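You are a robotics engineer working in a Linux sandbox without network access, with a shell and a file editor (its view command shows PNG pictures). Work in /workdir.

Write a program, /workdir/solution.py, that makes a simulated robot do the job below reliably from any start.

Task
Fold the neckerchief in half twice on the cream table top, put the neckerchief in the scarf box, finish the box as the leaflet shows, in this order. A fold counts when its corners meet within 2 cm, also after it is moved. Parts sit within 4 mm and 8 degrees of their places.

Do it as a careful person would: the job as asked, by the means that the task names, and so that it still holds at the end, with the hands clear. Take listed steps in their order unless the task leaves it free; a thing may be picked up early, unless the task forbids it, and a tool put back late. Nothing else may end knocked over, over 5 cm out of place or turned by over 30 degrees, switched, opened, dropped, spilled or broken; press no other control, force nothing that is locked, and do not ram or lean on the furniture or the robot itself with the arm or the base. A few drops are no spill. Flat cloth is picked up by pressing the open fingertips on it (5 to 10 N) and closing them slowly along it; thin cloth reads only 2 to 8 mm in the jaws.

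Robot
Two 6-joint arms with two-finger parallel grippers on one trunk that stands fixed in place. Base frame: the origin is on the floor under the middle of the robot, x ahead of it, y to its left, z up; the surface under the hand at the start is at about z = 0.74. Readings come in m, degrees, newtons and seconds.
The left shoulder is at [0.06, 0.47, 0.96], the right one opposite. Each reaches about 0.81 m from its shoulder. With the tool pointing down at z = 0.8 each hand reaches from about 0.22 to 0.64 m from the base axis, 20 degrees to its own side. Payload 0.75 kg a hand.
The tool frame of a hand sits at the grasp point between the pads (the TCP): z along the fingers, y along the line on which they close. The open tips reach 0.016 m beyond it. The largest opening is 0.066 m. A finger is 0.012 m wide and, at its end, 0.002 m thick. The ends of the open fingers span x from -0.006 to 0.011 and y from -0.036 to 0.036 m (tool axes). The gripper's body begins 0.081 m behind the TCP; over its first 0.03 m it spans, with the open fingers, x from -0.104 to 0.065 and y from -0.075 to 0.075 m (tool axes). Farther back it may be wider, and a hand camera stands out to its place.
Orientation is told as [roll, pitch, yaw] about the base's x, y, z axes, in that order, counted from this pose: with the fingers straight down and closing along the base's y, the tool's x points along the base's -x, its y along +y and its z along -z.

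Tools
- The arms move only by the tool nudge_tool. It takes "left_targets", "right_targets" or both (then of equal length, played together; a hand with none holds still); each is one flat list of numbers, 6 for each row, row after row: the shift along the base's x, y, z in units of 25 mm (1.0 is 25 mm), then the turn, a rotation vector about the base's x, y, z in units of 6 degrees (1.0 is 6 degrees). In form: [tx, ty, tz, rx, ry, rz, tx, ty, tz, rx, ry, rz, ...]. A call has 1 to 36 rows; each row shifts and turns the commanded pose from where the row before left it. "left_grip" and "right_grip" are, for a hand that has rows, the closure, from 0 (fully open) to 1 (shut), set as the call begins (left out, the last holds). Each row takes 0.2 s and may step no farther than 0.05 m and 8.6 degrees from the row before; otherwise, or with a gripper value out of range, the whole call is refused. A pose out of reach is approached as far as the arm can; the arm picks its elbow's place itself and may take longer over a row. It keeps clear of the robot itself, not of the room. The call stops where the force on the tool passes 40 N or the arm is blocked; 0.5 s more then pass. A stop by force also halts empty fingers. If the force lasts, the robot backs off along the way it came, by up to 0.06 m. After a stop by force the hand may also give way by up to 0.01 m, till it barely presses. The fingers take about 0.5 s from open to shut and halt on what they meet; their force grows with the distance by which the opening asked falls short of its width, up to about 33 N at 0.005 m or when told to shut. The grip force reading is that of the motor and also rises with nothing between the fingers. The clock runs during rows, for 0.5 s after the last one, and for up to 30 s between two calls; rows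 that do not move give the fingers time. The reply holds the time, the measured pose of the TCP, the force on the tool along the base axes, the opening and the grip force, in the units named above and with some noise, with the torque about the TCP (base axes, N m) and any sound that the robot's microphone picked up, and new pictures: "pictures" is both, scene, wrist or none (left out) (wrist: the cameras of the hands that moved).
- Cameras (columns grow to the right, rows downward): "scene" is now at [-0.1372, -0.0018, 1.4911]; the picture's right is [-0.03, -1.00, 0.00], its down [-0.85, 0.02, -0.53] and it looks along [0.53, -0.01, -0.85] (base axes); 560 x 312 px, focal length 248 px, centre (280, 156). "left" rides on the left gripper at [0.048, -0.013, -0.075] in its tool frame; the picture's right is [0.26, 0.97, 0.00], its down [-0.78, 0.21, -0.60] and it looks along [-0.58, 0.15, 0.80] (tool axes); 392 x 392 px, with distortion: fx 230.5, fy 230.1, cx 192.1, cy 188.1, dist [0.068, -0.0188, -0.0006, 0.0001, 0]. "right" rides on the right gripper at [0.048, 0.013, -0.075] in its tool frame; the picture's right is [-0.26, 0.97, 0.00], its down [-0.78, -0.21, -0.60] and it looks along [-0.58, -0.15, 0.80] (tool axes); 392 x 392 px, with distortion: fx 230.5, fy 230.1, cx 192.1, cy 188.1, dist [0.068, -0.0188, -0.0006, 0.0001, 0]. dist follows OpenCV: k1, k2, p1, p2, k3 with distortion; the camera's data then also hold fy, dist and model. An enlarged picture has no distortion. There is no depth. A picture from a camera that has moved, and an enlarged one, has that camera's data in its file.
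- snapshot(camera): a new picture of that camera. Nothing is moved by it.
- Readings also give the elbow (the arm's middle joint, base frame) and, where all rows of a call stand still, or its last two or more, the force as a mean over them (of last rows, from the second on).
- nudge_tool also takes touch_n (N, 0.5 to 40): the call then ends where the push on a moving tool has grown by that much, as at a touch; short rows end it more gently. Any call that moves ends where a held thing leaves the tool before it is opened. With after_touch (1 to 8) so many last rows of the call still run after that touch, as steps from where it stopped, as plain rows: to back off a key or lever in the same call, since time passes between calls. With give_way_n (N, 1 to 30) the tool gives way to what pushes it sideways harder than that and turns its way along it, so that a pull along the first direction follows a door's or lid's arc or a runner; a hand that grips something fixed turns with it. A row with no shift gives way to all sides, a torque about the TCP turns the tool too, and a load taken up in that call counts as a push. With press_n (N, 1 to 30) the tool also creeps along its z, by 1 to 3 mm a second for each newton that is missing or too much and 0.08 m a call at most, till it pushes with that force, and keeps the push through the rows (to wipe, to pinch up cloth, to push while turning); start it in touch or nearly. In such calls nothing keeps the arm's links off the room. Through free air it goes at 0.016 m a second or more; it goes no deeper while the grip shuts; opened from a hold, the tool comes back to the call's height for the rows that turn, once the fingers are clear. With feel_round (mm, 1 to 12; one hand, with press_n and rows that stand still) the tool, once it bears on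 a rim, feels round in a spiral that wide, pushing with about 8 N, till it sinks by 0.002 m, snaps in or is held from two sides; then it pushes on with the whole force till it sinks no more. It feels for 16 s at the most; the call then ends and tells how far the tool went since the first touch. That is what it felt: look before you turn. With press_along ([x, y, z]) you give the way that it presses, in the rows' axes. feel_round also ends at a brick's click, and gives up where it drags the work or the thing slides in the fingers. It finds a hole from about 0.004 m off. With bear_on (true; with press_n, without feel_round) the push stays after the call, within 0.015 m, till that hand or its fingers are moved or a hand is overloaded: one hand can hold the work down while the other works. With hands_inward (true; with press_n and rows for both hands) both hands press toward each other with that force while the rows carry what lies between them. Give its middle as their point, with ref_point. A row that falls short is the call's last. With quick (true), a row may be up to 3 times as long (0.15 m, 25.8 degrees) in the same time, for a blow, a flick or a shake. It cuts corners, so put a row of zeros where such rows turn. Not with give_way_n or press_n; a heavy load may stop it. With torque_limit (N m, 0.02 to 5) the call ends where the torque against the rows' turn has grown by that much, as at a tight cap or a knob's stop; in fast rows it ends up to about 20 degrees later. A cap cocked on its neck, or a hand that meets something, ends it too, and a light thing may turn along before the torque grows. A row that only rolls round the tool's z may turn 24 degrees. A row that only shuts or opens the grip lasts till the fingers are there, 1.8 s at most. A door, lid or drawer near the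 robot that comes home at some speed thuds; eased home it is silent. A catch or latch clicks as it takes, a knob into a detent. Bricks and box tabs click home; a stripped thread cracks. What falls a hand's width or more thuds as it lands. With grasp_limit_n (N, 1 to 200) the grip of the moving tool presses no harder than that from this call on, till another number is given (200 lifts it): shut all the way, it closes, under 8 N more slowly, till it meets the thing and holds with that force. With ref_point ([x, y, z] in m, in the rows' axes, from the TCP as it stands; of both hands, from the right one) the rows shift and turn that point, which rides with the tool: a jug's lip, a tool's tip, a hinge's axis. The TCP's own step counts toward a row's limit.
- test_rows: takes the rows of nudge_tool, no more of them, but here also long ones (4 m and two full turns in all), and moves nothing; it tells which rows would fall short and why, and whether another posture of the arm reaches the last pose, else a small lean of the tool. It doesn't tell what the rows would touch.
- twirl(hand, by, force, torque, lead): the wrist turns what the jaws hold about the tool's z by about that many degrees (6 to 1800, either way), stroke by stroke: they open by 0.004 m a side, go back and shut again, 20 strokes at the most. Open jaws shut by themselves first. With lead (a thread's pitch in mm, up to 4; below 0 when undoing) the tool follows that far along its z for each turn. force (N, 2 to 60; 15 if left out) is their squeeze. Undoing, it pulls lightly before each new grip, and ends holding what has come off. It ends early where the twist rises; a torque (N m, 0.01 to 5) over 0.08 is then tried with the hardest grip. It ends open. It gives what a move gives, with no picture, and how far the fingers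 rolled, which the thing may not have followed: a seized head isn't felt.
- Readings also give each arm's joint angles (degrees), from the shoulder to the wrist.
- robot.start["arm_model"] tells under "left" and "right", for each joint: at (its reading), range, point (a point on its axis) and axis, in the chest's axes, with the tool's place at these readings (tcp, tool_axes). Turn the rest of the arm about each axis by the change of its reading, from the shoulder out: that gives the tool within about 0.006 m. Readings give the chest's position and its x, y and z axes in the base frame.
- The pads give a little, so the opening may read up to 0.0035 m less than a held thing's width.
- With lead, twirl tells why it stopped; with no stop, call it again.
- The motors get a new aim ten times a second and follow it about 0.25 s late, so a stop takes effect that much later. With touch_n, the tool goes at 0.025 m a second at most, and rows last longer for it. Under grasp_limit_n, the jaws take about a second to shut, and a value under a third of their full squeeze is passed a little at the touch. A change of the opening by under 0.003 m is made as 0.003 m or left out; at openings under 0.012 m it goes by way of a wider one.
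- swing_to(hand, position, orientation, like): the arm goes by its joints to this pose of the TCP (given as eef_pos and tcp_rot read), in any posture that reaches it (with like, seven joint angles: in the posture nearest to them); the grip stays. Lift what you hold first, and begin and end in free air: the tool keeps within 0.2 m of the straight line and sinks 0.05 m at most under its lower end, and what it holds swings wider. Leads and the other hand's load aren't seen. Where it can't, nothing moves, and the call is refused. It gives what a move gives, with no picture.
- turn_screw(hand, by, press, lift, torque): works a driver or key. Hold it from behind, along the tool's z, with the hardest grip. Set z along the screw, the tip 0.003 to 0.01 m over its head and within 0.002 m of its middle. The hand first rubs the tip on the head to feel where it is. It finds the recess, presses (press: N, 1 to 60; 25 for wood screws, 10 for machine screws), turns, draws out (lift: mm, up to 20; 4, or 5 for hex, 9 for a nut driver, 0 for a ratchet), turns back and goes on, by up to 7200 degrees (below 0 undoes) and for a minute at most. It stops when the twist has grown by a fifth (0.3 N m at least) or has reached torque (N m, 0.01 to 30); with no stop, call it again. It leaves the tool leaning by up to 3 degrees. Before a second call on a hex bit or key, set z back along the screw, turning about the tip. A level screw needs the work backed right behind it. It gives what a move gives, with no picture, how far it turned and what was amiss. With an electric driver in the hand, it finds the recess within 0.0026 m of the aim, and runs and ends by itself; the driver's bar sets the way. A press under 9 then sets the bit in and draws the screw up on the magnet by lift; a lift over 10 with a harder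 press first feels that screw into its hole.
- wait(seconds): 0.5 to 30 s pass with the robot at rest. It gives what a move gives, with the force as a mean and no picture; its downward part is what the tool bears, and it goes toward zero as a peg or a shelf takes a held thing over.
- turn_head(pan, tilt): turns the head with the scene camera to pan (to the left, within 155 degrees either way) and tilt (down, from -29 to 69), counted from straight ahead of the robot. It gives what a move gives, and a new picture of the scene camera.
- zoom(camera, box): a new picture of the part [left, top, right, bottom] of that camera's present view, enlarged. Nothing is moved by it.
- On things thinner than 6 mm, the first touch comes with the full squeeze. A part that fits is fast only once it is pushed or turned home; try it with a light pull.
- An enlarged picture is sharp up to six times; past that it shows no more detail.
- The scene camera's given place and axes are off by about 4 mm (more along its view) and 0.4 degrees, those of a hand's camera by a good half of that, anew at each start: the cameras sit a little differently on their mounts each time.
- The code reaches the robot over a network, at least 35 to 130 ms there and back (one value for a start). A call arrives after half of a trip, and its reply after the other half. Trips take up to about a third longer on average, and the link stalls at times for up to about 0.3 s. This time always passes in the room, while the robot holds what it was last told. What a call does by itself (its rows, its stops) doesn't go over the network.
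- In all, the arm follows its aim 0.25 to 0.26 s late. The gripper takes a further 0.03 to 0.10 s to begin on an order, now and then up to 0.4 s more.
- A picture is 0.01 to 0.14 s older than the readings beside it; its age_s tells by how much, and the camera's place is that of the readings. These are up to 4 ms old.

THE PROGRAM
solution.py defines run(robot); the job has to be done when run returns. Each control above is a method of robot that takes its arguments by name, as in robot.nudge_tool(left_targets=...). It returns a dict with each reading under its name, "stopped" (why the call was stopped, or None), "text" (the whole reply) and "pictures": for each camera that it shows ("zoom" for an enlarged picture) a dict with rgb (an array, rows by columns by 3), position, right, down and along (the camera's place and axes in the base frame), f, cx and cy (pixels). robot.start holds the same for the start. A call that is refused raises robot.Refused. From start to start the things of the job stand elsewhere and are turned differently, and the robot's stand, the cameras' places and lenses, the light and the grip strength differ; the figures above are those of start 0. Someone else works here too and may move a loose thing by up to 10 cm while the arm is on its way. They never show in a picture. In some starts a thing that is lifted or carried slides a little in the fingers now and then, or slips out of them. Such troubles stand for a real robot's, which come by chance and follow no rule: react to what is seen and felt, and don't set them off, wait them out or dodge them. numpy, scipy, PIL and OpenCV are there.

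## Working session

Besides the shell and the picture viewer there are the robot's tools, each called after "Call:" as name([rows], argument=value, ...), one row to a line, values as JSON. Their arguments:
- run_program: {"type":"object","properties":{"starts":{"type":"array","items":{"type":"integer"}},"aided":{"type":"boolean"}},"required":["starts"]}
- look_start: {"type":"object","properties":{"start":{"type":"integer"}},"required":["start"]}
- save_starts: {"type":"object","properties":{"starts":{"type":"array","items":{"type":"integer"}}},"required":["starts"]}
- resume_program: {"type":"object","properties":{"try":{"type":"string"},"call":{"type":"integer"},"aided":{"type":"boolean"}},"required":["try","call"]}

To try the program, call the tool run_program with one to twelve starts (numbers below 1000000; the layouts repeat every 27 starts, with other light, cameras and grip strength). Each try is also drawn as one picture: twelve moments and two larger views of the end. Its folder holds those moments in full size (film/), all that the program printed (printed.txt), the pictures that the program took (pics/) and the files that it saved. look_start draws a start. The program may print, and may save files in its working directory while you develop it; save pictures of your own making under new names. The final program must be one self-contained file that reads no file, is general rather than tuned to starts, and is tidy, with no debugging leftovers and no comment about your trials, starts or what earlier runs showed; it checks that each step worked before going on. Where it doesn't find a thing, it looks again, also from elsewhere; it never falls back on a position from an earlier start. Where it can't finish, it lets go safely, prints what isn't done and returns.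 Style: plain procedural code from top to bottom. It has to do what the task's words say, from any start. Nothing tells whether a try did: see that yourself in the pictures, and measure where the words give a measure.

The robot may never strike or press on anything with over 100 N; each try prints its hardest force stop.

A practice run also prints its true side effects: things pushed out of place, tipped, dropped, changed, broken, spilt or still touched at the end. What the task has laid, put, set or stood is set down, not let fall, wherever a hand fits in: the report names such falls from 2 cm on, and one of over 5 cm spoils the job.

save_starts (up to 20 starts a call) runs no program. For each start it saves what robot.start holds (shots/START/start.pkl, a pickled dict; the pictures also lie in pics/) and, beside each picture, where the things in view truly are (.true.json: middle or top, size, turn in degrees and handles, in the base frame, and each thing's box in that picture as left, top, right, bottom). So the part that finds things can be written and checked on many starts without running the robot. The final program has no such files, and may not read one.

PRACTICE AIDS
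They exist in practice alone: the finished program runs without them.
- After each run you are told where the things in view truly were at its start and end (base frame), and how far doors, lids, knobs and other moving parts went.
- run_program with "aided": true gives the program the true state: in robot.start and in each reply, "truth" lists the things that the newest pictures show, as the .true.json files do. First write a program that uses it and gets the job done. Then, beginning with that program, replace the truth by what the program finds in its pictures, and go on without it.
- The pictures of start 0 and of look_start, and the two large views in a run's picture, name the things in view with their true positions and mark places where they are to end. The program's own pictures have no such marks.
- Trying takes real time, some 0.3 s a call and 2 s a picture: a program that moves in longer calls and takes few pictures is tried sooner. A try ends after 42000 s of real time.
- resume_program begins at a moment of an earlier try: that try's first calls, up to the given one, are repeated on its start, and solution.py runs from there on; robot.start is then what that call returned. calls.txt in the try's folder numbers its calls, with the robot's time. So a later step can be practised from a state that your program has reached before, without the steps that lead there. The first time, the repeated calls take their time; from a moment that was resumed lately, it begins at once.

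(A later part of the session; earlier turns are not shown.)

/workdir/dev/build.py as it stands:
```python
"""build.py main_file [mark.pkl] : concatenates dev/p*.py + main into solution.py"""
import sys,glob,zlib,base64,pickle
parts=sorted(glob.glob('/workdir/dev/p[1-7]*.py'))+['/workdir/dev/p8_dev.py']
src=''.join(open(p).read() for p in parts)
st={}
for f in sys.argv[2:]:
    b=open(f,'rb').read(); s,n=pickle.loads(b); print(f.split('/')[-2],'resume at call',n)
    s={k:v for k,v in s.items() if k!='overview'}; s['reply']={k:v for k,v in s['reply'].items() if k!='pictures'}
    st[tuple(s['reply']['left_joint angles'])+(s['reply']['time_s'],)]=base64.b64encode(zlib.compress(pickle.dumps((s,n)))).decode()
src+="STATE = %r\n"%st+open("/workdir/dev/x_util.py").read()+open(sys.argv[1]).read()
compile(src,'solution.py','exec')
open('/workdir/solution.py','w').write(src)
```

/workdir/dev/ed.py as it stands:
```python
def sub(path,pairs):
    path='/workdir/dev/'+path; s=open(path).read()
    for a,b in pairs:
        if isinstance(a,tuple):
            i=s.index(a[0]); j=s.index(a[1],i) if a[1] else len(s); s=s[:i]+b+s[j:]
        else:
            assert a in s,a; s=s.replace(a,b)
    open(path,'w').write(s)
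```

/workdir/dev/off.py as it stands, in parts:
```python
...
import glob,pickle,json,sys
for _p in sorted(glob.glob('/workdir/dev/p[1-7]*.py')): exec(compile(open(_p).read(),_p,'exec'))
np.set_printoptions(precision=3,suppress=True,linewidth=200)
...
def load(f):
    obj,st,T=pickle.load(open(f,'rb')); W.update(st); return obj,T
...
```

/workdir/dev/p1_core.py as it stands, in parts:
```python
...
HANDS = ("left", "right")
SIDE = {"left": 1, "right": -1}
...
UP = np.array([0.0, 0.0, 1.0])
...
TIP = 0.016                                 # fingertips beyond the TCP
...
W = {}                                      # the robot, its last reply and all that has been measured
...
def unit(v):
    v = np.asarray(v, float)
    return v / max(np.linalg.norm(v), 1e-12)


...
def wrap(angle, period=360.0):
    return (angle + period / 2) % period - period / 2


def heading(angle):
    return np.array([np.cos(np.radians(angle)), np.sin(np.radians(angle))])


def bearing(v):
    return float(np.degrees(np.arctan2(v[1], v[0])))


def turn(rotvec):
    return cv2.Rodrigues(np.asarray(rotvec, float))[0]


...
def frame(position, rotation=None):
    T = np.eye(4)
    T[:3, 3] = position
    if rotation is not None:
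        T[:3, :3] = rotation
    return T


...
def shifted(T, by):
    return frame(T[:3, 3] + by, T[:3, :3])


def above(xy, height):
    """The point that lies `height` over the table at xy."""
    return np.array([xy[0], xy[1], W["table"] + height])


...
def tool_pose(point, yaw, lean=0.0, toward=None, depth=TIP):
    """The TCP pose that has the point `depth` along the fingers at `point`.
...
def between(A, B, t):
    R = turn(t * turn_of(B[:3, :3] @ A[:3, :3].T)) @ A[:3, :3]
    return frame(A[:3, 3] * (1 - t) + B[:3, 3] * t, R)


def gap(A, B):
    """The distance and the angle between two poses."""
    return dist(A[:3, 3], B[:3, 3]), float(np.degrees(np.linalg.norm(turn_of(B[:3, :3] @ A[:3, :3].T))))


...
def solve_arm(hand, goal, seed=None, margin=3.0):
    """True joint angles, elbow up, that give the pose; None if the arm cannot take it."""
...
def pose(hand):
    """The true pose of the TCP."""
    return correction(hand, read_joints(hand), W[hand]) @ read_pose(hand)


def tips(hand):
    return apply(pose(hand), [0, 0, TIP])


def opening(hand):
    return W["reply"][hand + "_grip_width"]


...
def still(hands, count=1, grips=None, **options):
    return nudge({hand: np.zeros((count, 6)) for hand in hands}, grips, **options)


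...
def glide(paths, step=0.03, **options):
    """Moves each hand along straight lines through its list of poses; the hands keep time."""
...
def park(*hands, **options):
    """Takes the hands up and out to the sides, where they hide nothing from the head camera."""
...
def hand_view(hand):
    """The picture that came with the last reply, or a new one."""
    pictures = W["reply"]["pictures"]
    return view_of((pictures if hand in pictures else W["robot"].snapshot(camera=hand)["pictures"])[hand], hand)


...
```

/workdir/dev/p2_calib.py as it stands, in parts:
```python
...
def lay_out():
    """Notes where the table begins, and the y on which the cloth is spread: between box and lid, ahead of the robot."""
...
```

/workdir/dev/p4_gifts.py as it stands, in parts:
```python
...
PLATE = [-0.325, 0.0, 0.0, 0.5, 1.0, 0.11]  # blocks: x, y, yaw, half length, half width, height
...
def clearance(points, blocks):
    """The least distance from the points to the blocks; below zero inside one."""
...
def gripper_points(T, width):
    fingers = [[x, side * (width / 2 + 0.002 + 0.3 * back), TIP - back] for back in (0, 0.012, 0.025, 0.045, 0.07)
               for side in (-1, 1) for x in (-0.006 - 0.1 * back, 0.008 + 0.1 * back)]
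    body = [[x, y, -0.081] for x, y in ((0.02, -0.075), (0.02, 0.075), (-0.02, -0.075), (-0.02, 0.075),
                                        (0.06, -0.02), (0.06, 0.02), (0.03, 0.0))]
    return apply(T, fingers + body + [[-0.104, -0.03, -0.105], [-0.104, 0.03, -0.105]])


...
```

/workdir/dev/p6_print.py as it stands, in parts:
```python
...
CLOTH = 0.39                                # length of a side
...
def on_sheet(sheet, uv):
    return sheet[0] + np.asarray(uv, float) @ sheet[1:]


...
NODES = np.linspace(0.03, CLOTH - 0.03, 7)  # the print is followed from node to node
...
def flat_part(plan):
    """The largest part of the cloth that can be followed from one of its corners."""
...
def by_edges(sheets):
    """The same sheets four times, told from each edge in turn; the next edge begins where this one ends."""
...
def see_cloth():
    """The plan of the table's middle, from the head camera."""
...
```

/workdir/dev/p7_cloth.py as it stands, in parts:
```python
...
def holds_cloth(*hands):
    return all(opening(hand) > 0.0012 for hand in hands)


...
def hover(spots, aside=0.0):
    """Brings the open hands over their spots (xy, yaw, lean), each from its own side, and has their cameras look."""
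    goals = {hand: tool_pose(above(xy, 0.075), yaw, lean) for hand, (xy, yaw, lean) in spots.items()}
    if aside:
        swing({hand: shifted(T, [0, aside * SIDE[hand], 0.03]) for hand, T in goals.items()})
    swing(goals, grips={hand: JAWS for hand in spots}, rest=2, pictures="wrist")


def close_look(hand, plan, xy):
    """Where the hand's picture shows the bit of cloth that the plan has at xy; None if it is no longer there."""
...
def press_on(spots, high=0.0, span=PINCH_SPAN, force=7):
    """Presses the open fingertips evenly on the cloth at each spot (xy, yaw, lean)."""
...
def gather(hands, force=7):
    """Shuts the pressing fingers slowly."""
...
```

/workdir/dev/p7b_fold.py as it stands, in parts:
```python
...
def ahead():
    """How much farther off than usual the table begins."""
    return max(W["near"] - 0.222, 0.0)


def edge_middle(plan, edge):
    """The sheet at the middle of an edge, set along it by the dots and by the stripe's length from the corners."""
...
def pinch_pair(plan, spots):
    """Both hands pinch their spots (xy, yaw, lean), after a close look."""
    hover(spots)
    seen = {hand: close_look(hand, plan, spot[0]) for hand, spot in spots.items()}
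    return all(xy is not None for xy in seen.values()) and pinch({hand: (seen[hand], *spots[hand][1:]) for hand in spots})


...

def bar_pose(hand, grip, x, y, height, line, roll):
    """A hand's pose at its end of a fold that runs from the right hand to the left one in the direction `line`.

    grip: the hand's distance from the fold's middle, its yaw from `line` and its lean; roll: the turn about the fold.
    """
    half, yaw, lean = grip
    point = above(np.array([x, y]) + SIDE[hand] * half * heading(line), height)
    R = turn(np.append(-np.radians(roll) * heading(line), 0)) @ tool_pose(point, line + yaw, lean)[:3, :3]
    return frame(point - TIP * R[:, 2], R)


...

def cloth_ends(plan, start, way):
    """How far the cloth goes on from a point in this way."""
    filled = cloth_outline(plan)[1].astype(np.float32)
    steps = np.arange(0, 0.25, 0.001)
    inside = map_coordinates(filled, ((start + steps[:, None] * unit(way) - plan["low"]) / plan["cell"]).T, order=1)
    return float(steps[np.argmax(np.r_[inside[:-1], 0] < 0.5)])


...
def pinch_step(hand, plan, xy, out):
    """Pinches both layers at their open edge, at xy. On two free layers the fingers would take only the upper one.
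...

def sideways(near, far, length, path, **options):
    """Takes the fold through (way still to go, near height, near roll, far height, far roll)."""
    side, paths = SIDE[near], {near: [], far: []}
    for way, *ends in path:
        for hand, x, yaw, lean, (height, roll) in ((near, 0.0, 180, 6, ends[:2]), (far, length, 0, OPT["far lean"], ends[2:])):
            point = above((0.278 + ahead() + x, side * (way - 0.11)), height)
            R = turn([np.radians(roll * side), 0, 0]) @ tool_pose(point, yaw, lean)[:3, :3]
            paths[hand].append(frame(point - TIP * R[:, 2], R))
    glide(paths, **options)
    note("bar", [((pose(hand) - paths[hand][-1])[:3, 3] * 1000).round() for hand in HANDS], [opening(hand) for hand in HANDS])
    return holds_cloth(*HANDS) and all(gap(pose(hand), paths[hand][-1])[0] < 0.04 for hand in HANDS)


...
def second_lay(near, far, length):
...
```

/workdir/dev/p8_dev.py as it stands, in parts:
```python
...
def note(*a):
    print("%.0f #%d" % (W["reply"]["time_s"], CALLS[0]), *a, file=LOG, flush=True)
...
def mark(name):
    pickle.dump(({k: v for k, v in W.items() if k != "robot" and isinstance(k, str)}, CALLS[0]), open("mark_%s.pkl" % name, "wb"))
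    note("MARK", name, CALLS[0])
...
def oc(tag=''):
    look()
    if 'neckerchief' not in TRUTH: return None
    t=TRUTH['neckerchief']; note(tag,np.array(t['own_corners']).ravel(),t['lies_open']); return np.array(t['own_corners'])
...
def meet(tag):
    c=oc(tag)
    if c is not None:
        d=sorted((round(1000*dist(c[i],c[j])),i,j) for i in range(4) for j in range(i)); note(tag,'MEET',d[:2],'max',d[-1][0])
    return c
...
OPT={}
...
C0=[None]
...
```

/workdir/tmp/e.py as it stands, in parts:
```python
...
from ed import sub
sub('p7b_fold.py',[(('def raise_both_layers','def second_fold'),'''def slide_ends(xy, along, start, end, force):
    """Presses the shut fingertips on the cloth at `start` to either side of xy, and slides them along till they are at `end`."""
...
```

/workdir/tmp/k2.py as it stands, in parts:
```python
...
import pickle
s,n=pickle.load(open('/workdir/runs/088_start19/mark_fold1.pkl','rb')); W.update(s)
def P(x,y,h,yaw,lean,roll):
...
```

```bash
cd /workdir; cat > tmp/k3.py <<'E'
import sys; sys.path.insert(0,'/workdir/dev')
from off import *
import pickle
s,n=pickle.load(open('/workdir/runs/088_start19/mark_fold1.pkl','rb')); W.update(s)
def trial(line,end,yaws,show=False):
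    grips={'left':(.095,yaws[0],0),'right':(.095,yaws[1],0)}
    back=heading(line-90); e=np.array(end)
    lay=[(.235,.195,95),(.155,.17,100),(.08,.13,95),(.038,.09,78),(.018,.055,60),(.006,.03,46),(0,.016,36),(-.03,.014,18)]
    path=[(.36,-.045,.01,180,0),(.36,-.045,.1,180,10),(*(e+back*.1),.22,(180+line)/2,30),(*(e+back*.2),.22,line,50)]+[(*(e+back*w),h,line,r) for w,h,r in lay]
    for h in HANDS:
        poses=[bar_pose(h,grips[h],*p) for p in path]; q=solve_arm(h,poses[0],None,-30); Q=[]
        for A,B in zip(poses,poses[1:]):
            for t in np.linspace(0,1,11)[1:]:
                q=solve_arm(h,between(A,B,t),q,-60) if q is not None else None
            Q.append(q)
        if q is None: print('  ',line,h,grips[h][1],'fails at',[x is None for x in Q].index(True)); continue
        Q=np.degrees(Q); print('  ',line,h,grips[h][1],'min',Q.min(0).round(),'max',Q.max(0).round())
        if show: print(Q.round())
for line,end in ((150,(.37,-.04)),(135,(.37,-.04)),(120,(.37,-.03)),(105,(.37,-.02)),(90,(.37,0))):
    trial(line,end,(0,180)); trial(line,end,(180,0))
E
python3 tmp/k3.py
```

```text
   150 left 0 fails at 5
   150 right 180 fails at 1
   150 left 180 fails at 5
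   150 right 0 fails at 1
   135 left 0 min [  58.   33.   25.  -85.   73. -160.] max [  78.   74.   78.   -4.  118. -111.]
   135 right 180 fails at 9
   135 left 180 min [ 58.  33.  25. -85.  73.  20.] max [ 78.  74.  78.  -4. 118.  69.]
   135 right 0 fails at 9
   120 left 0 min [  54.   32.   25.  -97.   61. -171.] max [  77.   63.   80.   -4.  112. -111.]
   120 right 180 fails at 3
   120 left 180 min [ 54.  32.  25. -97.  61.   9.] max [ 77.  63.  80.  -4. 112.  69.]
   120 right 0 min [  40.   33.   43. -161.   12. -137.] max [ 53.  55. 120.  11.  73.  81.]
   105 left 0 min [  51.   34.   25. -109.   50. -184.] max [  75.   63.   91.   -4.  108. -111.]
   105 right 180 fails at 3
   105 left 180 min [  51.   34.   25. -109.   50.   -4.] max [ 75.  63.  91.  -4. 108.  69.]
   105 right 0 min [  39.   33.   53. -142.   25. -137.] max [ 62.  52. 117.   8.  77.  73.]
   90 left 0 min [  48.   35.   25. -123.   39. -198.] max [  70.   63.  106.   -4.  101. -111.]
   90 right 180 fails at 4
   90 left 180 min [  48.   35.   25. -123.   39.  -18.] max [ 70.  63. 106.  -4. 101.  69.]
   90 right 0 min [  40.   35.   55. -123.   38. -137.] max [ 70.  51. 106.   7.  82.  62.]
```

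```bash
cd /workdir; sed -n 1,120p dev/p4_gifts.py
```

```text
# ---------------------------------------------------------------- room for the hands

PLATE = [-0.325, 0.0, 0.0, 0.5, 1.0, 0.11]  # blocks: x, y, yaw, half length, half width, height


def carton_blocks(name):
    length, width, _ = SHAPES[name][0]
    if name == "box":
        return np.array([[*W["box"], length, width, BOX_HIGH]])
    return np.array([[*W["lid"], length, width, LID_HIGH], [*W["lid"], 0.04, 0.07, 0.052]])


def blocks_but(*skipped):
    """All that stands in the way, but for the named things."""
    blocks = [[PLATE]] + [carton_blocks(name) for name in SHAPES if name not in skipped]
    blocks += [[[*xy, 0, 0.017, 0.017, 0.035]] for name, xy in W["gifts"].items() if name not in skipped]
    blocks += [[[*xy, 0, 0.01, 0.01, W["cloth high"]]] for xy in W["cloth"] if "cloth" not in skipped]
    return np.vstack(blocks)


def clearance(points, blocks):
    """The least distance from the points to the blocks; below zero inside one."""
    d = np.asarray(points)[:, None] - np.c_[blocks[:, :2], W["table"] + blocks[:, 5]]
    c, s = heading(blocks[:, 2])
    out = np.stack([abs(d[..., 0] * c + d[..., 1] * s) - blocks[:, 3],
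                    abs(d[..., 1] * c - d[..., 0] * s) - blocks[:, 4], d[..., 2]], -1)
    return float((np.linalg.norm(np.maximum(out, 0), axis=-1) + np.minimum(out.max(-1), 0)).min())


def gripper_points(T, width):
    fingers = [[x, side * (width / 2 + 0.002 + 0.3 * back), TIP - back] for back in (0, 0.012, 0.025, 0.045, 0.07)
               for side in (-1, 1) for x in (-0.006 - 0.1 * back, 0.008 + 0.1 * back)]
    body = [[x, y, -0.081] for x, y in ((0.02, -0.075), (0.02, 0.075), (-0.02, -0.075), (-0.02, 0.075),
                                        (0.06, -0.02), (0.06, 0.02), (0.03, 0.0))]
    return apply(T, fingers + body + [[-0.104, -0.03, -0.105], [-0.104, 0.03, -0.105]])


def touch_down(hand, force=3.0, **options):
    return still([hand], 4, press_n=force, press_along=[0, 0, -1], **options)


def lift(hands, by, **options):
    return glide({hand: [shifted(pose(hand), UP * by)] for hand in hands}, step=0.015, **options)


def back_off(hand, by):
    """Draws the fingers back along their own line."""
    glide({hand: [shifted(pose(hand), -by * pose(hand)[:3, 2])]}, step=0.015)


def over_all(hand, goal, **options):
    """Takes the empty hand to a pose by a way that passes over everything on the table."""
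    for T in (pose(hand), goal):
        short = W["table"] + 0.11 - apply(T, [0, 0, TIP])[2]
        high = shifted(T, UP * short)
        if short > 0.01 and reaches(hand, high):
            swing({hand: high}, step=0.035)
    swing({hand: goal}, step=0.03, **options)


# ---------------------------------------------------------------- the gifts

GIFT_SQUEEZE = 15
POCKET_ROW, POCKET_TOP, POCKET_FLOOR = 0.123, 0.016, 0.004


def grip_pose(place, grip, height=0.0):
    """The tool's pose on a gift that stands at place; grip: the yaw from the gift's own, and the lean."""
    return tool_pose(above(place, 0.017 + height), place[2] + grip[0], grip[1], depth=TIP - 0.003)


def grip_width(name, grip):
    return GIFTS[name][0][0 if round(grip[0] / 90) % 2 else 1]


def pose_cost(hand, T, width, blocks, room):
    """How awkward a pose over the table is; None if the hand cannot take it and come to it along its fingers."""
    q = solve_arm(hand, T)
    if q is None or not reaches(hand, shifted(T, -0.06 * T[:3, 2])) or not reaches(hand, shifted(T, UP * 0.04)):
        return None
    return 0.4 * abs(q[5]) + 300 * max(room - clearance(gripper_points(T, width), blocks), 0)


def plan_grip(hand, name, place, turns, leans, height=0.0):
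    """The best grip among these turns and leans, with its cost; the grip is None if there is none."""
    blocks, best = blocks_but(name, *["box", "cloth"] * (height > 0)), (None, np.inf)
    for yaw in turns:
        for lean in leans:
            grip = yaw, lean if abs(wrap(place[2] + yaw - outward(hand, place))) < 90 else -lean
            cost = pose_cost(hand, grip_pose(place, grip, height), grip_width(name, grip) + 0.02, blocks, 0.006)
            if cost is not None:
                cost += abs(grip[1]) / 20 + abs(wrap(yaw, 90)) / 10
                best = min(best, (grip, cost), key=lambda choice: choice[1])
                break
    return best


def any_grip(hand, name, place, height=0.0):
    return plan_grip(hand, name, place, range(0, 360, 15), range(0, 61, 6), height)


def holds(hand, width):
    return width - 0.005 < opening(hand) < width + 0.003


def take_gift(hand, name, place, grip, height=0.0):
    """Looks at the gift from close by and grips it. Gives the gift's frame in the tool's, or None."""
    width = grip_width(name, grip)
    T = grip_pose(place, grip, height)
    over_all(hand, shifted(T, -0.06 * T[:3, 2]), grips={hand: JAWS}, rest=2, pictures="wrist")
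    seen = gift_in(hand_view(hand), name, place, 0.012, height)
    period = 90 if GIFTS[name][0][0] == GIFTS[name][0][1] else 180
    if seen is None or abs(wrap(seen[2] - place[2], period)) > 20:
        return None
    place = np.r_[seen[:2], place[2] + wrap(seen[2] - place[2], period)]
    T = grip_pose(place, grip, height)
    near = shifted(T, -0.03 * T[:3, 2])
    glide({hand: [near]}, step=0.015, rest=1, grips={hand: width + 0.02 + 0.0004 * abs(wrap(grip[0], 90))})
```

```bash
cd /workdir; python3 - <<'E'
import json,numpy as np
for s in range(27):
    T={}
    for t in json.load(open(f'shots/{s}/pics/000_scene.true.json'))['things']: T[t['name']]=t
    def f(n):
        t=T.get(n)
        if t is None: return None
        return np.round(t.get('centre',t.get('top')),3).tolist(),t.get('yaw')
    print(s,f('scarf box'),f('scarf box lid'),f('neckerchief'))
E
```

```text
0 ([0.39, -0.385, 0.76], -90.0) ([0.422, 0.461, 0.766], -96.0) ([0.467, 0.0, 0.759], None)
1 ([0.359, -0.385, 0.744], -90.0) ([0.38, 0.41, 0.766], -95.0) ([0.411, -0.02, 0.761], None)
2 ([0.39, -0.285, 0.76], -90.0) ([0.41, 0.489, 0.766], -90.0) ([0.406, 0.063, 0.76], None)
3 ([0.39, -0.385, 0.76], -90.0) ([0.39, 0.458, 0.766], -3.0) ([0.424, -0.053, 0.758], None)
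4 ([0.39, -0.285, 0.76], -90.0) ([0.432, 0.501, 0.766], -84.0) ([0.447, 0.159, 0.759], None)
5 ([0.39, -0.435, 0.76], -90.0) ([0.39, 0.309, 0.766], -169.0) ([0.438, -0.102, 0.76], None)
6 ([0.39, -0.485, 0.76], -90.0) ([0.367, 0.352, 0.766], -171.0) ([0.38, -0.123, 0.76], None)
7 ([0.39, -0.385, 0.76], -90.0) ([0.383, 0.35, 0.766], -87.0) ([0.444, -0.026, 0.758], None)
8 ([0.359, -0.385, 0.744], -90.0) ([0.419, 0.438, 0.766], -28.0) ([0.487, -0.034, 0.759], None)
9 ([0.39, -0.385, 0.76], -90.0) ([0.426, 0.376, 0.766], -91.0) ([0.41, -0.052, 0.761], None)
10 ([0.39, -0.385, 0.76], -90.0) ([0.391, 0.389, 0.766], -164.0) ([0.465, -0.005, 0.759], None)
11 ([0.39, -0.335, 0.76], -90.0) ([0.396, 0.453, 0.766], -86.0) ([0.412, 0.025, 0.759], None)
12 ([0.44, -0.435, 0.76], -90.0) ([0.461, 0.411, 0.766], -162.0) ([0.494, -0.068, 0.762], None)
13 ([0.39, -0.385, 0.76], -90.0) ([0.471, 0.403, 0.766], -98.0) ([0.429, -0.045, 0.761], None)
14 ([0.39, -0.435, 0.76], -90.0) ([0.38, 0.372, 0.766], -89.0) ([0.395, -0.085, 0.758], None)
15 ([0.39, -0.335, 0.76], -90.0) ([0.415, 0.435, 0.766], -88.0) ([0.437, 0.029, 0.759], None)
16 ([0.39, -0.485, 0.76], -90.0) ([0.391, 0.362, 0.766], 165.0) ([0.459, -0.146, 0.761], None)
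17 ([0.39, -0.385, 0.76], -90.0) ([0.42, 0.402, 0.766], -88.0) ([0.455, -0.048, 0.758], None)
18 ([0.39, -0.385, 0.76], -90.0) ([0.431, 0.394, 0.766], -2.0) ([0.471, -0.042, 0.758], None)
19 ([0.39, -0.435, 0.76], -90.0) ([0.416, 0.382, 0.766], -80.0) ([0.389, -0.093, 0.758], None)
20 ([0.39, -0.285, 0.76], -90.0) ([0.421, 0.566, 0.766], -165.0) ([0.428, 0.032, 0.76], None)
21 ([0.466, -0.435, 0.76], -92.0) ([0.468, 0.404, 0.766], -121.0) ([0.412, -0.065, 0.755], None)
22 ([0.39, -0.385, 0.76], -90.0) ([0.41, 0.323, 0.766], -3.0) ([0.452, -0.043, 0.756], None)
23 ([0.39, -0.385, 0.76], -90.0) ([0.374, 0.407, 0.766], -178.0) ([0.448, 0.005, 0.761], None)
24 ([0.39, -0.485, 0.76], -90.0) ([0.385, 0.332, 0.766], 7.0) ([0.431, -0.135, 0.758], None)
25 ([0.39, -0.385, 0.76], -90.0) ([0.449, 0.393, 0.766], 5.0) ([0.417, -0.064, 0.758], None)
26 ([0.39, -0.385, 0.76], -90.0) ([0.397, 0.478, 0.766], 1.0) ([0.507, -0.019, 0.758], None)
```

```bash
cd /workdir; cat > tmp/k3.py <<'E'
import sys; sys.path.insert(0,'/workdir/dev')
from off import *
import pickle,itertools
s,n=pickle.load(open('/workdir/runs/088_start19/mark_fold1.pkl','rb')); W.update(s)
lay=[(.235,.195,95),(.155,.17,100),(.08,.13,95),(.038,.09,78),(.018,.055,60),(.006,.03,46),(0,.018,36)]
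def trial(h,line,end,yaw,toe,show=False):
    g=(.094,yaw,toe*(-1 if (yaw==0)==(h=='left') else 1))
    back=heading(line-90); e=np.array(end)
    path=[(*(e+back*.05),.22,line,10),(*(e+back*.2),.22,line,60)]+[(*(e+back*w),hh,line,r) for w,hh,r in lay]
    poses=[bar_pose(h,g,*p) for p in path]; 
    q=solve_arm(h,poses[-1],None,-30)
    if q is None: return None
    Q=[q]; poses=poses[::-1][:-2]
    for A,B in zip(poses,poses[1:]):
        for t in (.33,.66,1):
            q=solve_arm(h,between(A,B,t),q,-60)
            if q is None: return None
            Q.append(q)
    Q=np.degrees(Q); c=min(clearance(gripper_points(T,0),np.array([PLATE])) for T in poses)
    m=min(Q[:,2].min()-20,Q[:,4].min()-8,126-Q[:,4].max(),175-abs(Q[:,5]).max(),175-abs(Q[:,3]).max(),c*1000-5,70-Q[:,1].max())
    if show: print(Q[::3].round(),c)
    return round(m)
for line in (135,142,150):
  for toeL,toeR in ((0,20),(10,10),(15,15),(20,0)):
    print('line',line,'toe',toeL,toeR)
    for x in (.37,.40,.43,.46):
        print('  x',x,[(trial('left',line,(x,y),0,toeL),trial('right',line,(x,y),180,toeR)) for y in (-.12,-.08,-.04,0,.04)])
E
python3 tmp/k3.py | sed 's/None/--/g'
```

```text
line 135 toe 0 20
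  x 0.37 [(--, 17), (--, 13), (-22, 7), (-22, 0), (-22, --)]
  x 0.4 [(--, 12), (--, 7), (-7, 0), (5, --), (8, --)]
  x 0.43 [(--, 5), (--, -2), (-14, --), (3, --), (10, --)]
  x 0.46 [(--, -6), (--, --), (--, --), (0, --), (8, --)]
line 135 toe 10 10
  x 0.37 [(--, 11), (-26, 8), (-26, 6), (-26, 3), (-26, --)]
  x 0.4 [(--, 12), (-10, 10), (4, 5), (4, -6), (4, --)]
  x 0.43 [(--, 10), (--, 5), (2, -5), (10, --), (15, --)]
  x 0.46 [(--, 3), (--, -6), (0, --), (8, --), (13, --)]
line 135 toe 15 15
  x 0.37 [(--, 17), (-26, 14), (-26, 9), (-26, 2), (-26, --)]
  x 0.4 [(--, 14), (-2, 9), (4, 3), (4, --), (4, --)]
  x 0.43 [(--, 8), (-5, 2), (6, -12), (13, --), (17, --)]
  x 0.46 [(--, 0), (-9, --), (4, --), (11, --), (16, --)]
line 135 toe 20 0
  x 0.37 [(-25, -86), (-25, -82), (-25, -77), (-25, --), (-25, --)]
  x 0.4 [(-16, 0), (3, -3), (5, -6), (5, -69), (5, --)]
  x 0.43 [(--, 1), (1, -1), (10, -3), (15, --), (19, --)]
  x 0.46 [(--, 3), (-1, 0), (8, --), (14, --), (18, --)]
line 142 toe 0 20
  x 0.37 [(--, 13), (--, 9), (--, 2), (-25, --), (-25, --)]
  x 0.4 [(--, 7), (--, 1), (--, --), (-1, --), (1, --)]
  x 0.43 [(--, -1), (--, --), (--, --), (-4, --), (6, --)]
  x 0.46 [(--, --), (--, --), (--, --), (-10, --), (4, --)]
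line 142 toe 10 10
  x 0.37 [(--, 16), (--, 13), (-35, 7), (-35, -2), (-35, --)]
  x 0.4 [(--, 12), (--, 7), (-5, 0), (-5, --), (-5, --)]
  x 0.43 [(--, 6), (--, 0), (-7, --), (5, --), (12, --)]
  x 0.46 [(--, -2), (--, --), (-15, --), (3, --), (10, --)]
line 142 toe 15 15
  x 0.37 [(--, 15), (--, 11), (-37, 5), (-37, -6), (-37, --)]
  x 0.4 [(--, 10), (--, 5), (-7, -4), (-7, --), (-7, --)]
  x 0.43 [(--, 3), (--, -5), (-1, --), (8, --), (15, --)]
  x 0.46 [(--, --), (--, --), (-3, --), (7, --), (13, --)]
line 142 toe 20 0
  x 0.37 [(--, 3), (-37, 0), (-37, -2), (-37, -4), (-37, --)]
  x 0.4 [(--, 4), (-7, 2), (-7, 0), (-7, --), (-7, --)]
  x 0.43 [(--, 6), (-10, 4), (4, -7), (11, --), (17, --)]
  x 0.46 [(--, 4), (--, -6), (2, --), (10, --), (15, --)]
line 150 toe 0 20
  x 0.37 [(--, 9), (--, 3), (--, --), (-25, --), (-25, --)]
  x 0.4 [(--, 2), (--, --), (--, --), (--, --), (-2, --)]
  x 0.43 [(--, --), (--, --), (--, --), (--, --), (-1, --)]
  x 0.46 [(--, --), (--, --), (--, --), (--, --), (-5, --)]
line 150 toe 10 10
  x 0.37 [(--, 14), (--, 9), (--, 2), (-36, --), (-36, --)]
  x 0.4 [(--, 9), (--, 3), (--, --), (-12, --), (-12, --)]
  x 0.43 [(--, 2), (--, --), (--, --), (-3, --), (7, --)]
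  x 0.46 [(--, --), (--, --), (--, --), (-8, --), (5, --)]
line 150 toe 15 15
  x 0.37 [(--, 12), (--, 6), (-44, -2), (-44, --), (-44, --)]
  x 0.4 [(--, 6), (--, -2), (-15, --), (-15, --), (-15, --)]
  x 0.43 [(--, -3), (--, --), (--, --), (2, --), (10, --)]
  x 0.46 [(--, --), (--, --), (--, --), (-1, --), (8, --)]
line 150 toe 20 0
  x 0.37 [(--, 8), (--, 6), (-47, 5), (-47, -5), (-47, --)]
  x 0.4 [(--, 10), (--, 7), (-17, -1), (-17, --), (-17, --)]
  x 0.43 [(--, 8), (--, 0), (-6, --), (5, --), (12, --)]
  x 0.46 [(--, 0), (--, --), (-11, --), (3, --), (11, --)]
```

```bash
cd /workdir; cat > tmp/k3.py <<'E'
import sys; sys.path.insert(0,'/workdir/dev')
from off import *
import pickle,itertools
s,n=pickle.load(open('/workdir/runs/088_start19/mark_fold1.pkl','rb')); W.update(s)
lay=[(.235,.195,95,95),(.155,.17,100,100),(.08,.13,90,95),(.038,.09,60,82),(.018,.055,38,68),(.006,.03,22,58),(0,.018,12,52)]
def trial(h,line,end,yaw,toe,show=False):
    g=(.094,yaw,toe*(-1 if (yaw==0)==(h=='left') else 1))
    back=heading(line-90); e=np.array(end)
    path=[(*(e+back*w),hh,line,r[h=='right']) for w,hh,*r in lay]
    poses=[bar_pose(h,g,*p) for p in path]; 
    q=solve_arm(h,poses[-1],None,-30)
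    if q is None: return None
    Q=[q]; poses=poses[::-1]
    for A,B in zip(poses,poses[1:]):
        for t in (.33,.66,1):
            q=solve_arm(h,between(A,B,t),q,-60)
            if q is None: return None
            Q.append(q)
    Q=np.degrees(Q); c=min(clearance(gripper_points(T,0),np.array([PLATE])) for T in poses)
    m=[Q[:,2].min()-20,Q[:,4].min()-8,126-Q[:,4].max(),175-abs(Q[:,5]).max(),175-abs(Q[:,3]).max(),c*1000-5,70-Q[:,1].max()]
    if show: print(Q[::3].round(),c)
    return '%d%s'%(round(min(m)),'espRfPh'[int(np.argmin(m))])
if __name__=='__main__':
 for line in (128,135,142,150):
  for toeL,toeR in ((0,20),(0,10),(10,10),(10,0)):
    print('line',line,'toe',toeL,toeR)
    for x in (.37,.40,.43):
        print('  x',x,' | '.join('%5s %5s'%(trial('left',line,(x,y),0,toeL),trial('right',line,(x,y),180,toeR)) for y in (-.12,-.08,-.04,0,.04)))
E
python3 tmp/k3.py | sed 's/None/  --/g'
```

```text
line 128 toe 0 20
  x 0.37    --   20h |   -4h   16h |    6h   12h |   12P    6h |   12P   -3h
  x 0.4    --   15h |   -8h   11h |    4h    6h |   11R   -2h |   10R    --
  x 0.43    --   10h |    --    5h |    2h   -2h |    7R    -- |    7R    --
line 128 toe 0 10
  x 0.37    --   12f |   -4h    7f |    6h  -79s |   12P  -74s |   12P  -70s
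  x 0.4    --   15f |   -8h   10f |    4h    6f |   11R  -71s |   10R    --
  x 0.43    --   13h |    --    9h |    2h    2h |    7R    -- |    7R    --
line 128 toe 10 10
  x 0.37   -6h   12f |    5P    7f |    5P  -79s |    5P  -74s |    5P  -70s
  x 0.4  -10h   15f |    4h   10f |   11h    6f |   17R  -71s |   16R    --
  x 0.43    --   13h |    2h    9h |   10h    2h |   12R    -- |   12R    --
line 128 toe 10 0
  x 0.37   -6h  -88s |    5P  -84s |    5P  -79s |    5P    7f |    5P   -2h
  x 0.4  -10h  -84s |    4h  -80s |   11h  -76s |   17R  -71s |   16R    --
  x 0.43    --  -80s |    2h  -76s |   10h  -72s |   12R    -- |   12R    --
line 135 toe 0 20
  x 0.37    --   17h |    --   13h |    2h    7h |   10P    0h |   10P    --
  x 0.4    --   12h |    --    7h |   -1h    0h |    8h    -- |   14h    --
  x 0.43    --    5h |    --   -2h |   -4h    -- |    6h    -- |   13h    --
line 135 toe 0 10
  x 0.37    --   19h |    --   15h |    2h   11h |   10P    4h |   10P    --
  x 0.4    --   15h |    --   11h |   -1h    5h |    8h   -6h |   14h    --
  x 0.43    --   10h |    --    5h |   -4h   -5h |    6h    -- |   13h    --
line 135 toe 10 10
  x 0.37    --   19h |   -2P   15h |   -2P   11h |   -2P    4h |   -2P    --
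  x 0.4    --   15h |   -2h   11h |    7h    5h |   14h   -6h |   19h    --
  x 0.43    --   10h |   -5h    5h |    6h   -5h |   12h    -- |   18h    --
line 135 toe 10 0
  x 0.37    --  -86s |   -2P  -82s |   -2P  -77s |   -2P  -73s |   -2P    --
  x 0.4    --    7f |   -2h  -78s |    7h  -74s |   14h  -69s |   19h    --
  x 0.43    --   10f |   -5h    6f |    6h  -70s |   12h    -- |   18h    --
line 142 toe 0 20
  x 0.37    --   13h |    --    9h |   -5h    2h |    6h    -- |    9P    --
  x 0.4    --    7h |    --    1h |   -9h    -- |    4h    -- |   11h    --
  x 0.43    --   -1h |    --    -- |    --    -- |    1h    -- |    9h    --
line 142 toe 0 10
  x 0.37    --   17h |    --   13h |   -5h    7h |    6h   -2h |    9P    --
  x 0.4    --   12h |    --    7h |   -9h    0h |    4h    -- |   11h    --
  x 0.43    --    6h |    --    0h |    --    -- |    1h    -- |    9h    --
line 142 toe 10 10
  x 0.37    --   17h |   -9h   13h |   -4P    7h |   -4P   -2h |   -4P    --
  x 0.4    --   12h |    --    7h |    3h    0h |    8P    -- |    8P    --
  x 0.43    --    6h |    --    0h |    0h    -- |    9h    -- |   15h    --
line 142 toe 10 0
  x 0.37    --   12f |   -9h    8f |   -4P  -76s |   -4P  -71s |   -4P    --
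  x 0.4    --   15h |    --   10h |    3h    3h |    8P    -- |    8P    --
  x 0.43    --   10h |    --    4h |    0h   -7h |    9h    -- |   15h    --
line 150 toe 0 20
  x 0.37    --    9h |    --    3h |    --    -- |   -2P    -- |   -2P    --
  x 0.4    --    2h |    --    -- |    --    -- |   -3h    -- |    5p    --
  x 0.43    --    -- |    --    -- |    --    -- |   -7h    -- |    5h    --
line 150 toe 0 10
  x 0.37    --   14h |    --    9h |    --    2h |   -2P    -- |   -2P    --
  x 0.4    --    9h |    --    3h |    --    -- |   -3h    -- |    5p    --
  x 0.43    --    2h |    --    -- |    --    -- |   -7h    -- |    5h    --
line 150 toe 10 10
  x 0.37    --   14h |    --    9h |   -9P    2h |   -9P    -- |   -9P    --
  x 0.4    --    9h |    --    3h |   -6h    -- |    1P    -- |    1P    --
  x 0.43    --    2h |    --    -- |    --    -- |    3h    -- |   11h    --
line 150 toe 10 0
  x 0.37    --   17h |    --   12h |   -9P    6h |   -9P   -5h |   -9P    --
  x 0.4    --   13h |    --    7h |   -6h   -1h |    1P    -- |    1P    --
  x 0.43    --    8h |    --    0h |    --    -- |    3h    -- |   11h    --
```

```bash
cd /workdir
python3 - <<'E'
import sys; sys.path.insert(0,'dev')
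from ed import sub
sub('p7b_fold.py',[(('def bar_pose','def cloth_ends'),'''def bar_poses(grips, x, y, height, line, rolls, toes=(0, 0)):
    """The hands' poses at the ends of a fold that runs from the right hand to the left one in the direction `line`.

    grips: each hand's distance from the fold's middle and its yaw from `line`.
    rolls: the hands' turns about the fold; toes: their leans toward its middle.
    """
    poses = {}
    for hand, roll, toe in zip(HANDS, np.broadcast_to(rolls, 2), toes):
        half, yaw = grips[hand]
        point = above(np.array([x, y]) + SIDE[hand] * half * heading(line), height)
        R = turn(np.append(-np.radians(roll) * heading(line), 0)) @ tool_pose(point, line + yaw, -SIDE[hand] * toe, line)[:3, :3]
        poses[hand] = frame(point - TIP * R[:, 2], R)
    return poses


def carry_bar(grips, path, step=0.03, **options):
    """Takes the fold through (x, y, height, line, rolls, toes); tells whether it has got there and is still held."""
    poses = [bar_poses(grips, *point) for point in path]
    glide({hand: [both[hand] for both in poses] for hand in HANDS}, step, **options)
    note("bar", [((pose(hand) - poses[-1][hand])[:3, 3] * 1000).round() for hand in HANDS], [opening(hand) for hand in HANDS])
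    return holds_cloth(*HANDS) and all(gap(pose(hand), poses[-1][hand])[0] < 0.04 for hand in HANDS)


def lay_bar(grips, path, tag):
    """Lets the cloth hang still at the path's first point, then lays it down briskly, so that its hems do not tuck under."""
    if not carry_bar(grips, path[:1], rest=8):
        return False
    oc("hang" + tag)
    mark("hang" + tag)
    return carry_bar(grips, path[1:], 0.125, quick=True, rest=1)


def leave_fold():
    still(HANDS, 3, dict.fromkeys(HANDS, 0.02))
    glide({hand: [shifted(pose(hand), -0.03 * pose(hand)[:3, 2]), shifted(pose(hand), -0.05 * pose(hand)[:3, 2] + 0.04 * UP)]
           for hand in HANDS}, step=0.012)


FIRST_LAY = [(0.59, 0.185, 95), (0.51, 0.165, 100), (0.435, 0.13, 95), (0.393, 0.09, 78), (0.373, 0.055, 60), (0.361, 0.03, 46),
             (0.355, 0.016, 36)]


def first_fold(plan, spots):
    """Lifts the cloth by the middles of two edges, so that it hangs double, and lays it down toward the robot."""
    if not pinch_pair(plan, spots):
        return False
    left, right = (spots[hand][0] for hand in HANDS)
    middle, line = (left + right) / 2, wrap(bearing(left - right) - 90) + 90
    grips = {hand: (0.182, 180 * round((yaw - line) / 180)) for hand, (_, yaw, _) in spots.items()}
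    out, y = ahead(), W["fold line"]
    lay = [(x + out, y, height, 90, roll) for x, height, roll in FIRST_LAY]
    if not carry_bar(grips, [(*middle, 0.12, line, 0), (*middle, 0.24, line, 10), (0.48 + out, y, 0.25, 90, 24), (0.55 + out, y, 0.24, 90, 70), lay[0]]):
        return False
    if not lay_bar(grips, lay, "A"):
        return False
    carry_bar(grips, [(0.32 + out, y, 0.014, 90, 18), (0.275 + out, y, 0.014, 90, 0)], 0.015)
    meet("laidA")
    leave_fold()
    return True


'''),
(('def sideways',None),'''def second_lay(length):
    """Turns the fold, which runs away from the robot, aslant, where both hands can roll back, and lays the cloth down."""
    grips = {"left": (length / 2, 0), "right": (length / 2, 180)}
    middle, end, back = (tips("left") + tips("right"))[:2] / 2, np.array(OPT["end"]), heading(45)
    lay = [(*(end + way * back), height, 135, rolls, toes) for way, height, rolls, toes in OPT["layB"]]
    if not carry_bar(grips, [(*middle, 0.06, 180, (0, 20), (-5, 0)), (*middle, 0.13, 180, (0, 25), (-3, 3)), (*middle, 0.22, 175, (5, 30), (0, 5)),
                             (*(end + 0.12 * back), 0.24, 140, (40, 50), (5, 15)), (*lay[0][:2], 0.23, *lay[0][3:]), lay[0]]):
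        return False
    if not lay_bar(grips, lay, "B"):
        return False
    meet("laidB")
    leave_fold()
    return True
''')])
E
cat > dev/m_x.py <<'E'
OPT.update(end=(.385,-.035),layB=[(.235,.195,95,(5,15)),(.155,.17,100,(5,15)),(.08,.13,(90,95),(8,15)),(.038,.09,(66,80),(10,15)),(.018,.055,(42,66),(10,13)),(.006,.03,(20,56),(10,11)),(0,.018,(6,50),(10,10))])
def xy_drawn(tag):
    c=oc()
    if c is not None: note('DRAWN',tag,((c-C0[0])[:,:2]*1000).round().ravel())
def read_fold():
    plan=see_cloth()
    if 'MOCK' in globals():
        globals().update(close_look=lambda h,p,xy:xy,edge_step=lambda *a:(0,.008,.003)); return plan,np.array([.451,-.049]),np.array([0,1.]),np.array([.265,-.045])
    edge=[e for e in by_edges(flat_part(plan)) if (3,0) in e and (3,2) in e][0]; sh=edge_middle(plan,edge); fold=edge[3,2]
    al=unit(sh[1])*np.sign(sh[1][1]); rim=on_sheet(sh,(CLOTH/2,0)); inner=on_sheet(fold,(CLOTH/2,NODES[2])); spine=inner+unit(fold[2])*cloth_ends(plan,inner,fold[2])
    return plan,rim,al,spine
@guarded
def run(V):
    lay_out(); park(*HANDS); near,far='left','right'
    plan,rim,al,spine=read_fold(); C0[0]=oc(); yaw=bearing(al)-90; out=heading(yaw)
    ok=pinch_step(far,plan,rim,out); V.append(hand_view(far)); xy_drawn('far'); note('far now',tips(far),W['far tips'])
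    if ok:
        hover({near:(spine+out*.011,yaw-180,5)},.1); xy=close_look(near,plan,spine+out*.011); xy=spine+out*.011 if xy is None else xy
        press_on({near:(xy,yaw-180,5)},.002); length=(W['far tips']-tips(near))[:2]@out; gather([near]); note('tips',tips(near),tips(far)); xy_drawn('near')
        note('length',length); W['length']=length; mark('heldB')
        note('ok',second_lay(length-.006))
    if opening(far)<.01: still(HANDS,3,dict.fromkeys(HANDS,.04))
    park(*HANDS); meet('fold2'); V.append(see_cloth()['view']); mark('fold2')
E
python3 dev/build.py dev/m_x.py runs/088_start19/mark_fold1.pkl && python3 dev/mock.py runs/088_start19/mark_fold1.pkl v | tail -22
```

```text
088_start19 resume at call 191
MOCK 195 right rows 27 q [ 58.  42.  76. -37.  48.  75.] step [4. 2. 1. 1. 1. 5.]
MOCK 196 right rows 2 q [ 57.  46.  75. -39.  46.  77.] step [0. 2. 1. 1. 1. 1.]
MOCK 197 right rows 1 q [ 57.  47.  75. -39.  45.  78.] step [0. 1. 0. 1. 1. 1.]
MOCK 207 right rows 7 q [43. 50. 69. 15. 48. 30.] step [ 2.  1.  2. 10.  4.  9.]
MOCK 210 left rows 25 q [  61.   32.   83.    2.   67. -121.] step [4. 2. 1. 0. 1. 3.]
MOCK 211 left rows 6 q [  66.   54.   48.    2.   80. -115.] step [1. 5. 9. 0. 3. 1.]
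MOCK 212 left rows 2 q [  66.   56.   50.    2.   76. -116.] step [0. 1. 1. 0. 2. 0.]
MOCK 213 left rows 1 q [  66.   57.   50.    2.   74. -116.] step [0. 1. 0. 0. 1. 0.]
EXC )), (*middle, 0.22, 175, (5, 30), (0, 5)), | (*(end + 0.12 * back), 0.24, 140, (40, 50), (5, 15)), (*lay[0][:2], 0.23, *lay[0][3:]), lay[0]]): | File "solution.py", line 1792, in carry_bar | glide({hand: [both[hand] for both in poses] for hand in HANDS}, step, **options) | File "solution.py", line 266, in glide | raise Trouble(f"the {hand} arm cannot follow its path") | Trouble: the left arm cannot follow its path | 
```

```bash
cd /workdir; cat >> dev/off.py <<'E'
def margins(grips,path,show=True):
    worst={}
    for h in HANDS:
        poses=[bar_poses(grips,*p)[h] for p in path]; q=solve_arm(h,poses[0],None,-30); out=[]
        for A,B in zip(poses,poses[1:]):
            Q=[]
            for t in np.linspace(0,1,7)[1:]:
                q=None if q is None else solve_arm(h,between(A,B,t),q,-60)
                if q is not None: Q.append(np.degrees(q))
            if q is None: out.append((-99,'X')); continue
            Q=np.array(Q); c=clearance(gripper_points(B,0),np.array([PLATE]))
            m=[Q[:,2].min()-20,Q[:,4].min()-8,126-Q[:,4].max(),175-abs(Q[:,5]).max(),175-abs(Q[:,3]).max(),c*1000,70-Q[:,1].max()]
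            out.append((round(min(m)),'espRfPh'[int(np.argmin(m))]))
        if show: print(h,' '.join('%d%s'%o for o in out))
        worst[h]=min(out)
    return worst
E
cat > tmp/k4.py <<'E'
import sys; sys.path.insert(0,'/workdir/dev')
from off import *
s,n=pickle.load(open('/workdir/runs/088_start19/mark_fold1.pkl','rb')); W.update(s)
grips = {"left": (.091, 0), "right": (.091, 180)}; back=heading(45)
layB=[(.235,.195,95,(5,15)),(.155,.17,100,(5,15)),(.08,.13,(90,95),(8,15)),(.038,.09,(66,80),(10,15)),(.018,.055,(42,66),(10,13)),(.006,.03,(20,56),(10,11)),(0,.018,(6,50),(10,10))]
for end in ((.385,-.035),(.385,-.02),(.37,.03),(.4,-.08),(.4,-.11)):
  end=np.array(end); middle=np.array([.366,-.047]); print(end)
  lay = [(*(end + way * back), height, 135, rolls, toes) for way, height, rolls, toes in layB]
  margins(grips,[(*middle,.01,180,(0,20),(-5,0)),(*middle, 0.06, 180, (0, 22), (-3, 0)), (*(middle+[.005,.01]), 0.13, 180, (-5, 32), (0, 3)), (*(middle+[.02,.035]), 0.22, 170, (0, 45), (3, 8)),
     (*(end + 0.15 * back), 0.23, 140, (45, 65), (5, 15)), (*lay[0][:2], 0.22, *lay[0][3:])]+lay)
E
python3 tmp/k4.py
```

```text
[ 0.385 -0.035]
left 12h 18h 29h 17R 19R 21h 12h 7h 8h 8P 19P 21R
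right 20h 25h 31h 21s 9h 6h 8h 16h 22h 25f 24s 17s
[ 0.385 -0.02 ]
left 12h 18h 29h 18R 20R 23h 14h 10h 11h 8P 19P 20R
right 20h 25h 31h 20s 6h 3h 6h 15h 20f 23f 23s 15s
[0.37 0.03]
left 12h 18h 29h 21R 24R 29p 19p 18h -4P 0P 6P 16P
right 20h 25h 31h 17s -5h -9h -2h 12h 14f 16f 17f 10s
[ 0.4  -0.08]
left 12h 18h 29h 10R 11R 13h 2h -6h -5h 1h 10h 18h
right 20h 25h 31h 25s 12h 9h 11h 18h 23h 28h 28s 21s
[ 0.4  -0.11]
left 12h 18h 29h -99X -99X -99X -99X -99X -99X -99X -99X -99X
right 20h 25h 31h 27s 16h 13h 14h 20h 24h 29h 30s 23s
```

```bash
cd /workdir; python3 - <<'E'
import sys; sys.path.insert(0,'dev')
from ed import sub
sub('p7b_fold.py',[(('    if not carry_bar(grips, [(*middle, 0.06, 180','    if not lay_bar(grips, lay, "B")'),'''    if not carry_bar(grips, [(*middle, 0.06, 180, (0, 22), (-3, 0)), (*(middle + [0.005, 0.01]), 0.13, 180, (-5, 32), (0, 3)),
                             (*(middle + [0.02, 0.035]), 0.22, 170, (0, 45), (3, 8)), (*(end + 0.15 * back), 0.23, 140, (45, 65), (5, 15)),
                             (*lay[0][:2], 0.22, *lay[0][3:]), lay[0]]):
        return False
''')])
E
python3 dev/build.py dev/m_x.py runs/088_start19/mark_fold1.pkl && python3 dev/mock.py runs/088_start19/mark_fold1.pkl v | tail -12
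```

```text
088_start19 resume at call 191
MOCK 213 left rows 1 q [  66.   57.   50.    2.   74. -116.] step [0. 1. 0. 0. 1. 0.]
MOCK 223 left rows 26 q [  58.   49.   81.  -92.   98. -141.] step [1. 4. 4. 6. 4. 5.]
MOCK 223 right rows 26 q [ 40.  64.  50. 137.  34. -56.] step [ 1.  4.  5. 11.  4. 11.]
MOCK 226 left rows 10 q [  63.   42.   84.  -15.   47. -155.] step [ 8.  9. 10. 14. 11. 10.]
MOCK 226 right rows 10 q [ 39.  39. 112. 138.  24. -59.] step [ 1.  9. 30. 12. 23. 18.]
MOCK 229 left rows 8 q [  64.   32.   83.  -14.   58. -157.] step [0. 1. 1. 0. 2. 0.]
MOCK 229 right rows 8 q [ 37.  23. 122. 125.  20. -47.] step [0. 2. 2. 3. 1. 3.]
MOCK 230 left rows 2 q [  64.   30.   81.  -13.   61. -157.] step [0. 1. 1. 0. 2. 0.]
MOCK 230 right rows 2 q [ 37.  17. 122. 108.  17. -29.] step [ 0.  3.  0.  9.  2. 10.]
MOCK 231 left rows 31 q [-39.  -9. 105.  -2.  84. -40.] step [3. 1. 1. 0. 1. 4.]
MOCK 231 right rows 31 q [-38. -10. 105.  -4.  83. -39.] step [2. 1. 1. 4. 2. 0.]
ok
```

Call:
resume_program(try="088_start19", call=191, aided=true)

```text
start 19: the program ran to its end; ended at 419 s after 44 calls; force stops 0; side effects: none; picture: runs/091_start19/film.png
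truly, at the start (base frame, m): neckerchief middle [0.389, -0.093, 0.758], its own corners [[0.377, -0.002, 0.741], [0.346, -0.112, 0.741], [0.334, -0.251, 0.741], [0.467, -0.023, 0.741]], 25% lying open; cream table top top [0.56, -0.05, 0.74], turned -90.0 degrees; scarf box top [0.359, -0.435, 0.744], turned -90.0 degrees; scarf box lid middle [0.416, 0.382, 0.766], turned -80.0 degrees; scent bottle middle [0.715, 0.47, 0.756], turned -85.0 degrees; cedar block middle [0.382, 0.162, 0.755], turned -165.0 degrees; ring case middle [0.647, 0.144, 0.755], turned 137.0 degrees; guest soap middle [0.582, -0.187, 0.754], turned -100.0 degrees; lip balm middle [0.594, -0.357, 0.754], turned -74.0 degrees; scarf box middle [0.39, -0.435, 0.76], turned -90.0 degrees
truly, at the end (base frame, m): neckerchief middle [0.426, 0.013, 0.743], its own corners [[0.554, 0.004, 0.745], [0.553, 0.017, 0.746], [0.55, 0.025, 0.741], [0.56, 0.013, 0.741]], 27% lying open; cream table top top [0.56, -0.05, 0.74], turned -90.0 degrees; scarf box top [0.359, -0.435, 0.744], turned -90.0 degrees; scarf box lid middle [0.416, 0.382, 0.766], turned -80.0 degrees; scent bottle middle [0.715, 0.47, 0.756], turned -85.0 degrees; cedar block middle [0.305, 0.549, 0.755], turned -90.0 degrees; ring case middle [0.622, 0.473, 0.755], turned -180.0 degrees; guest soap middle [0.601, -0.411, 0.754], turned -90.0 degrees; lip balm middle [0.596, -0.464, 0.754], turned -91.0 degrees; scarf box middle [0.39, -0.435, 0.76], turned -90.0 degrees
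```

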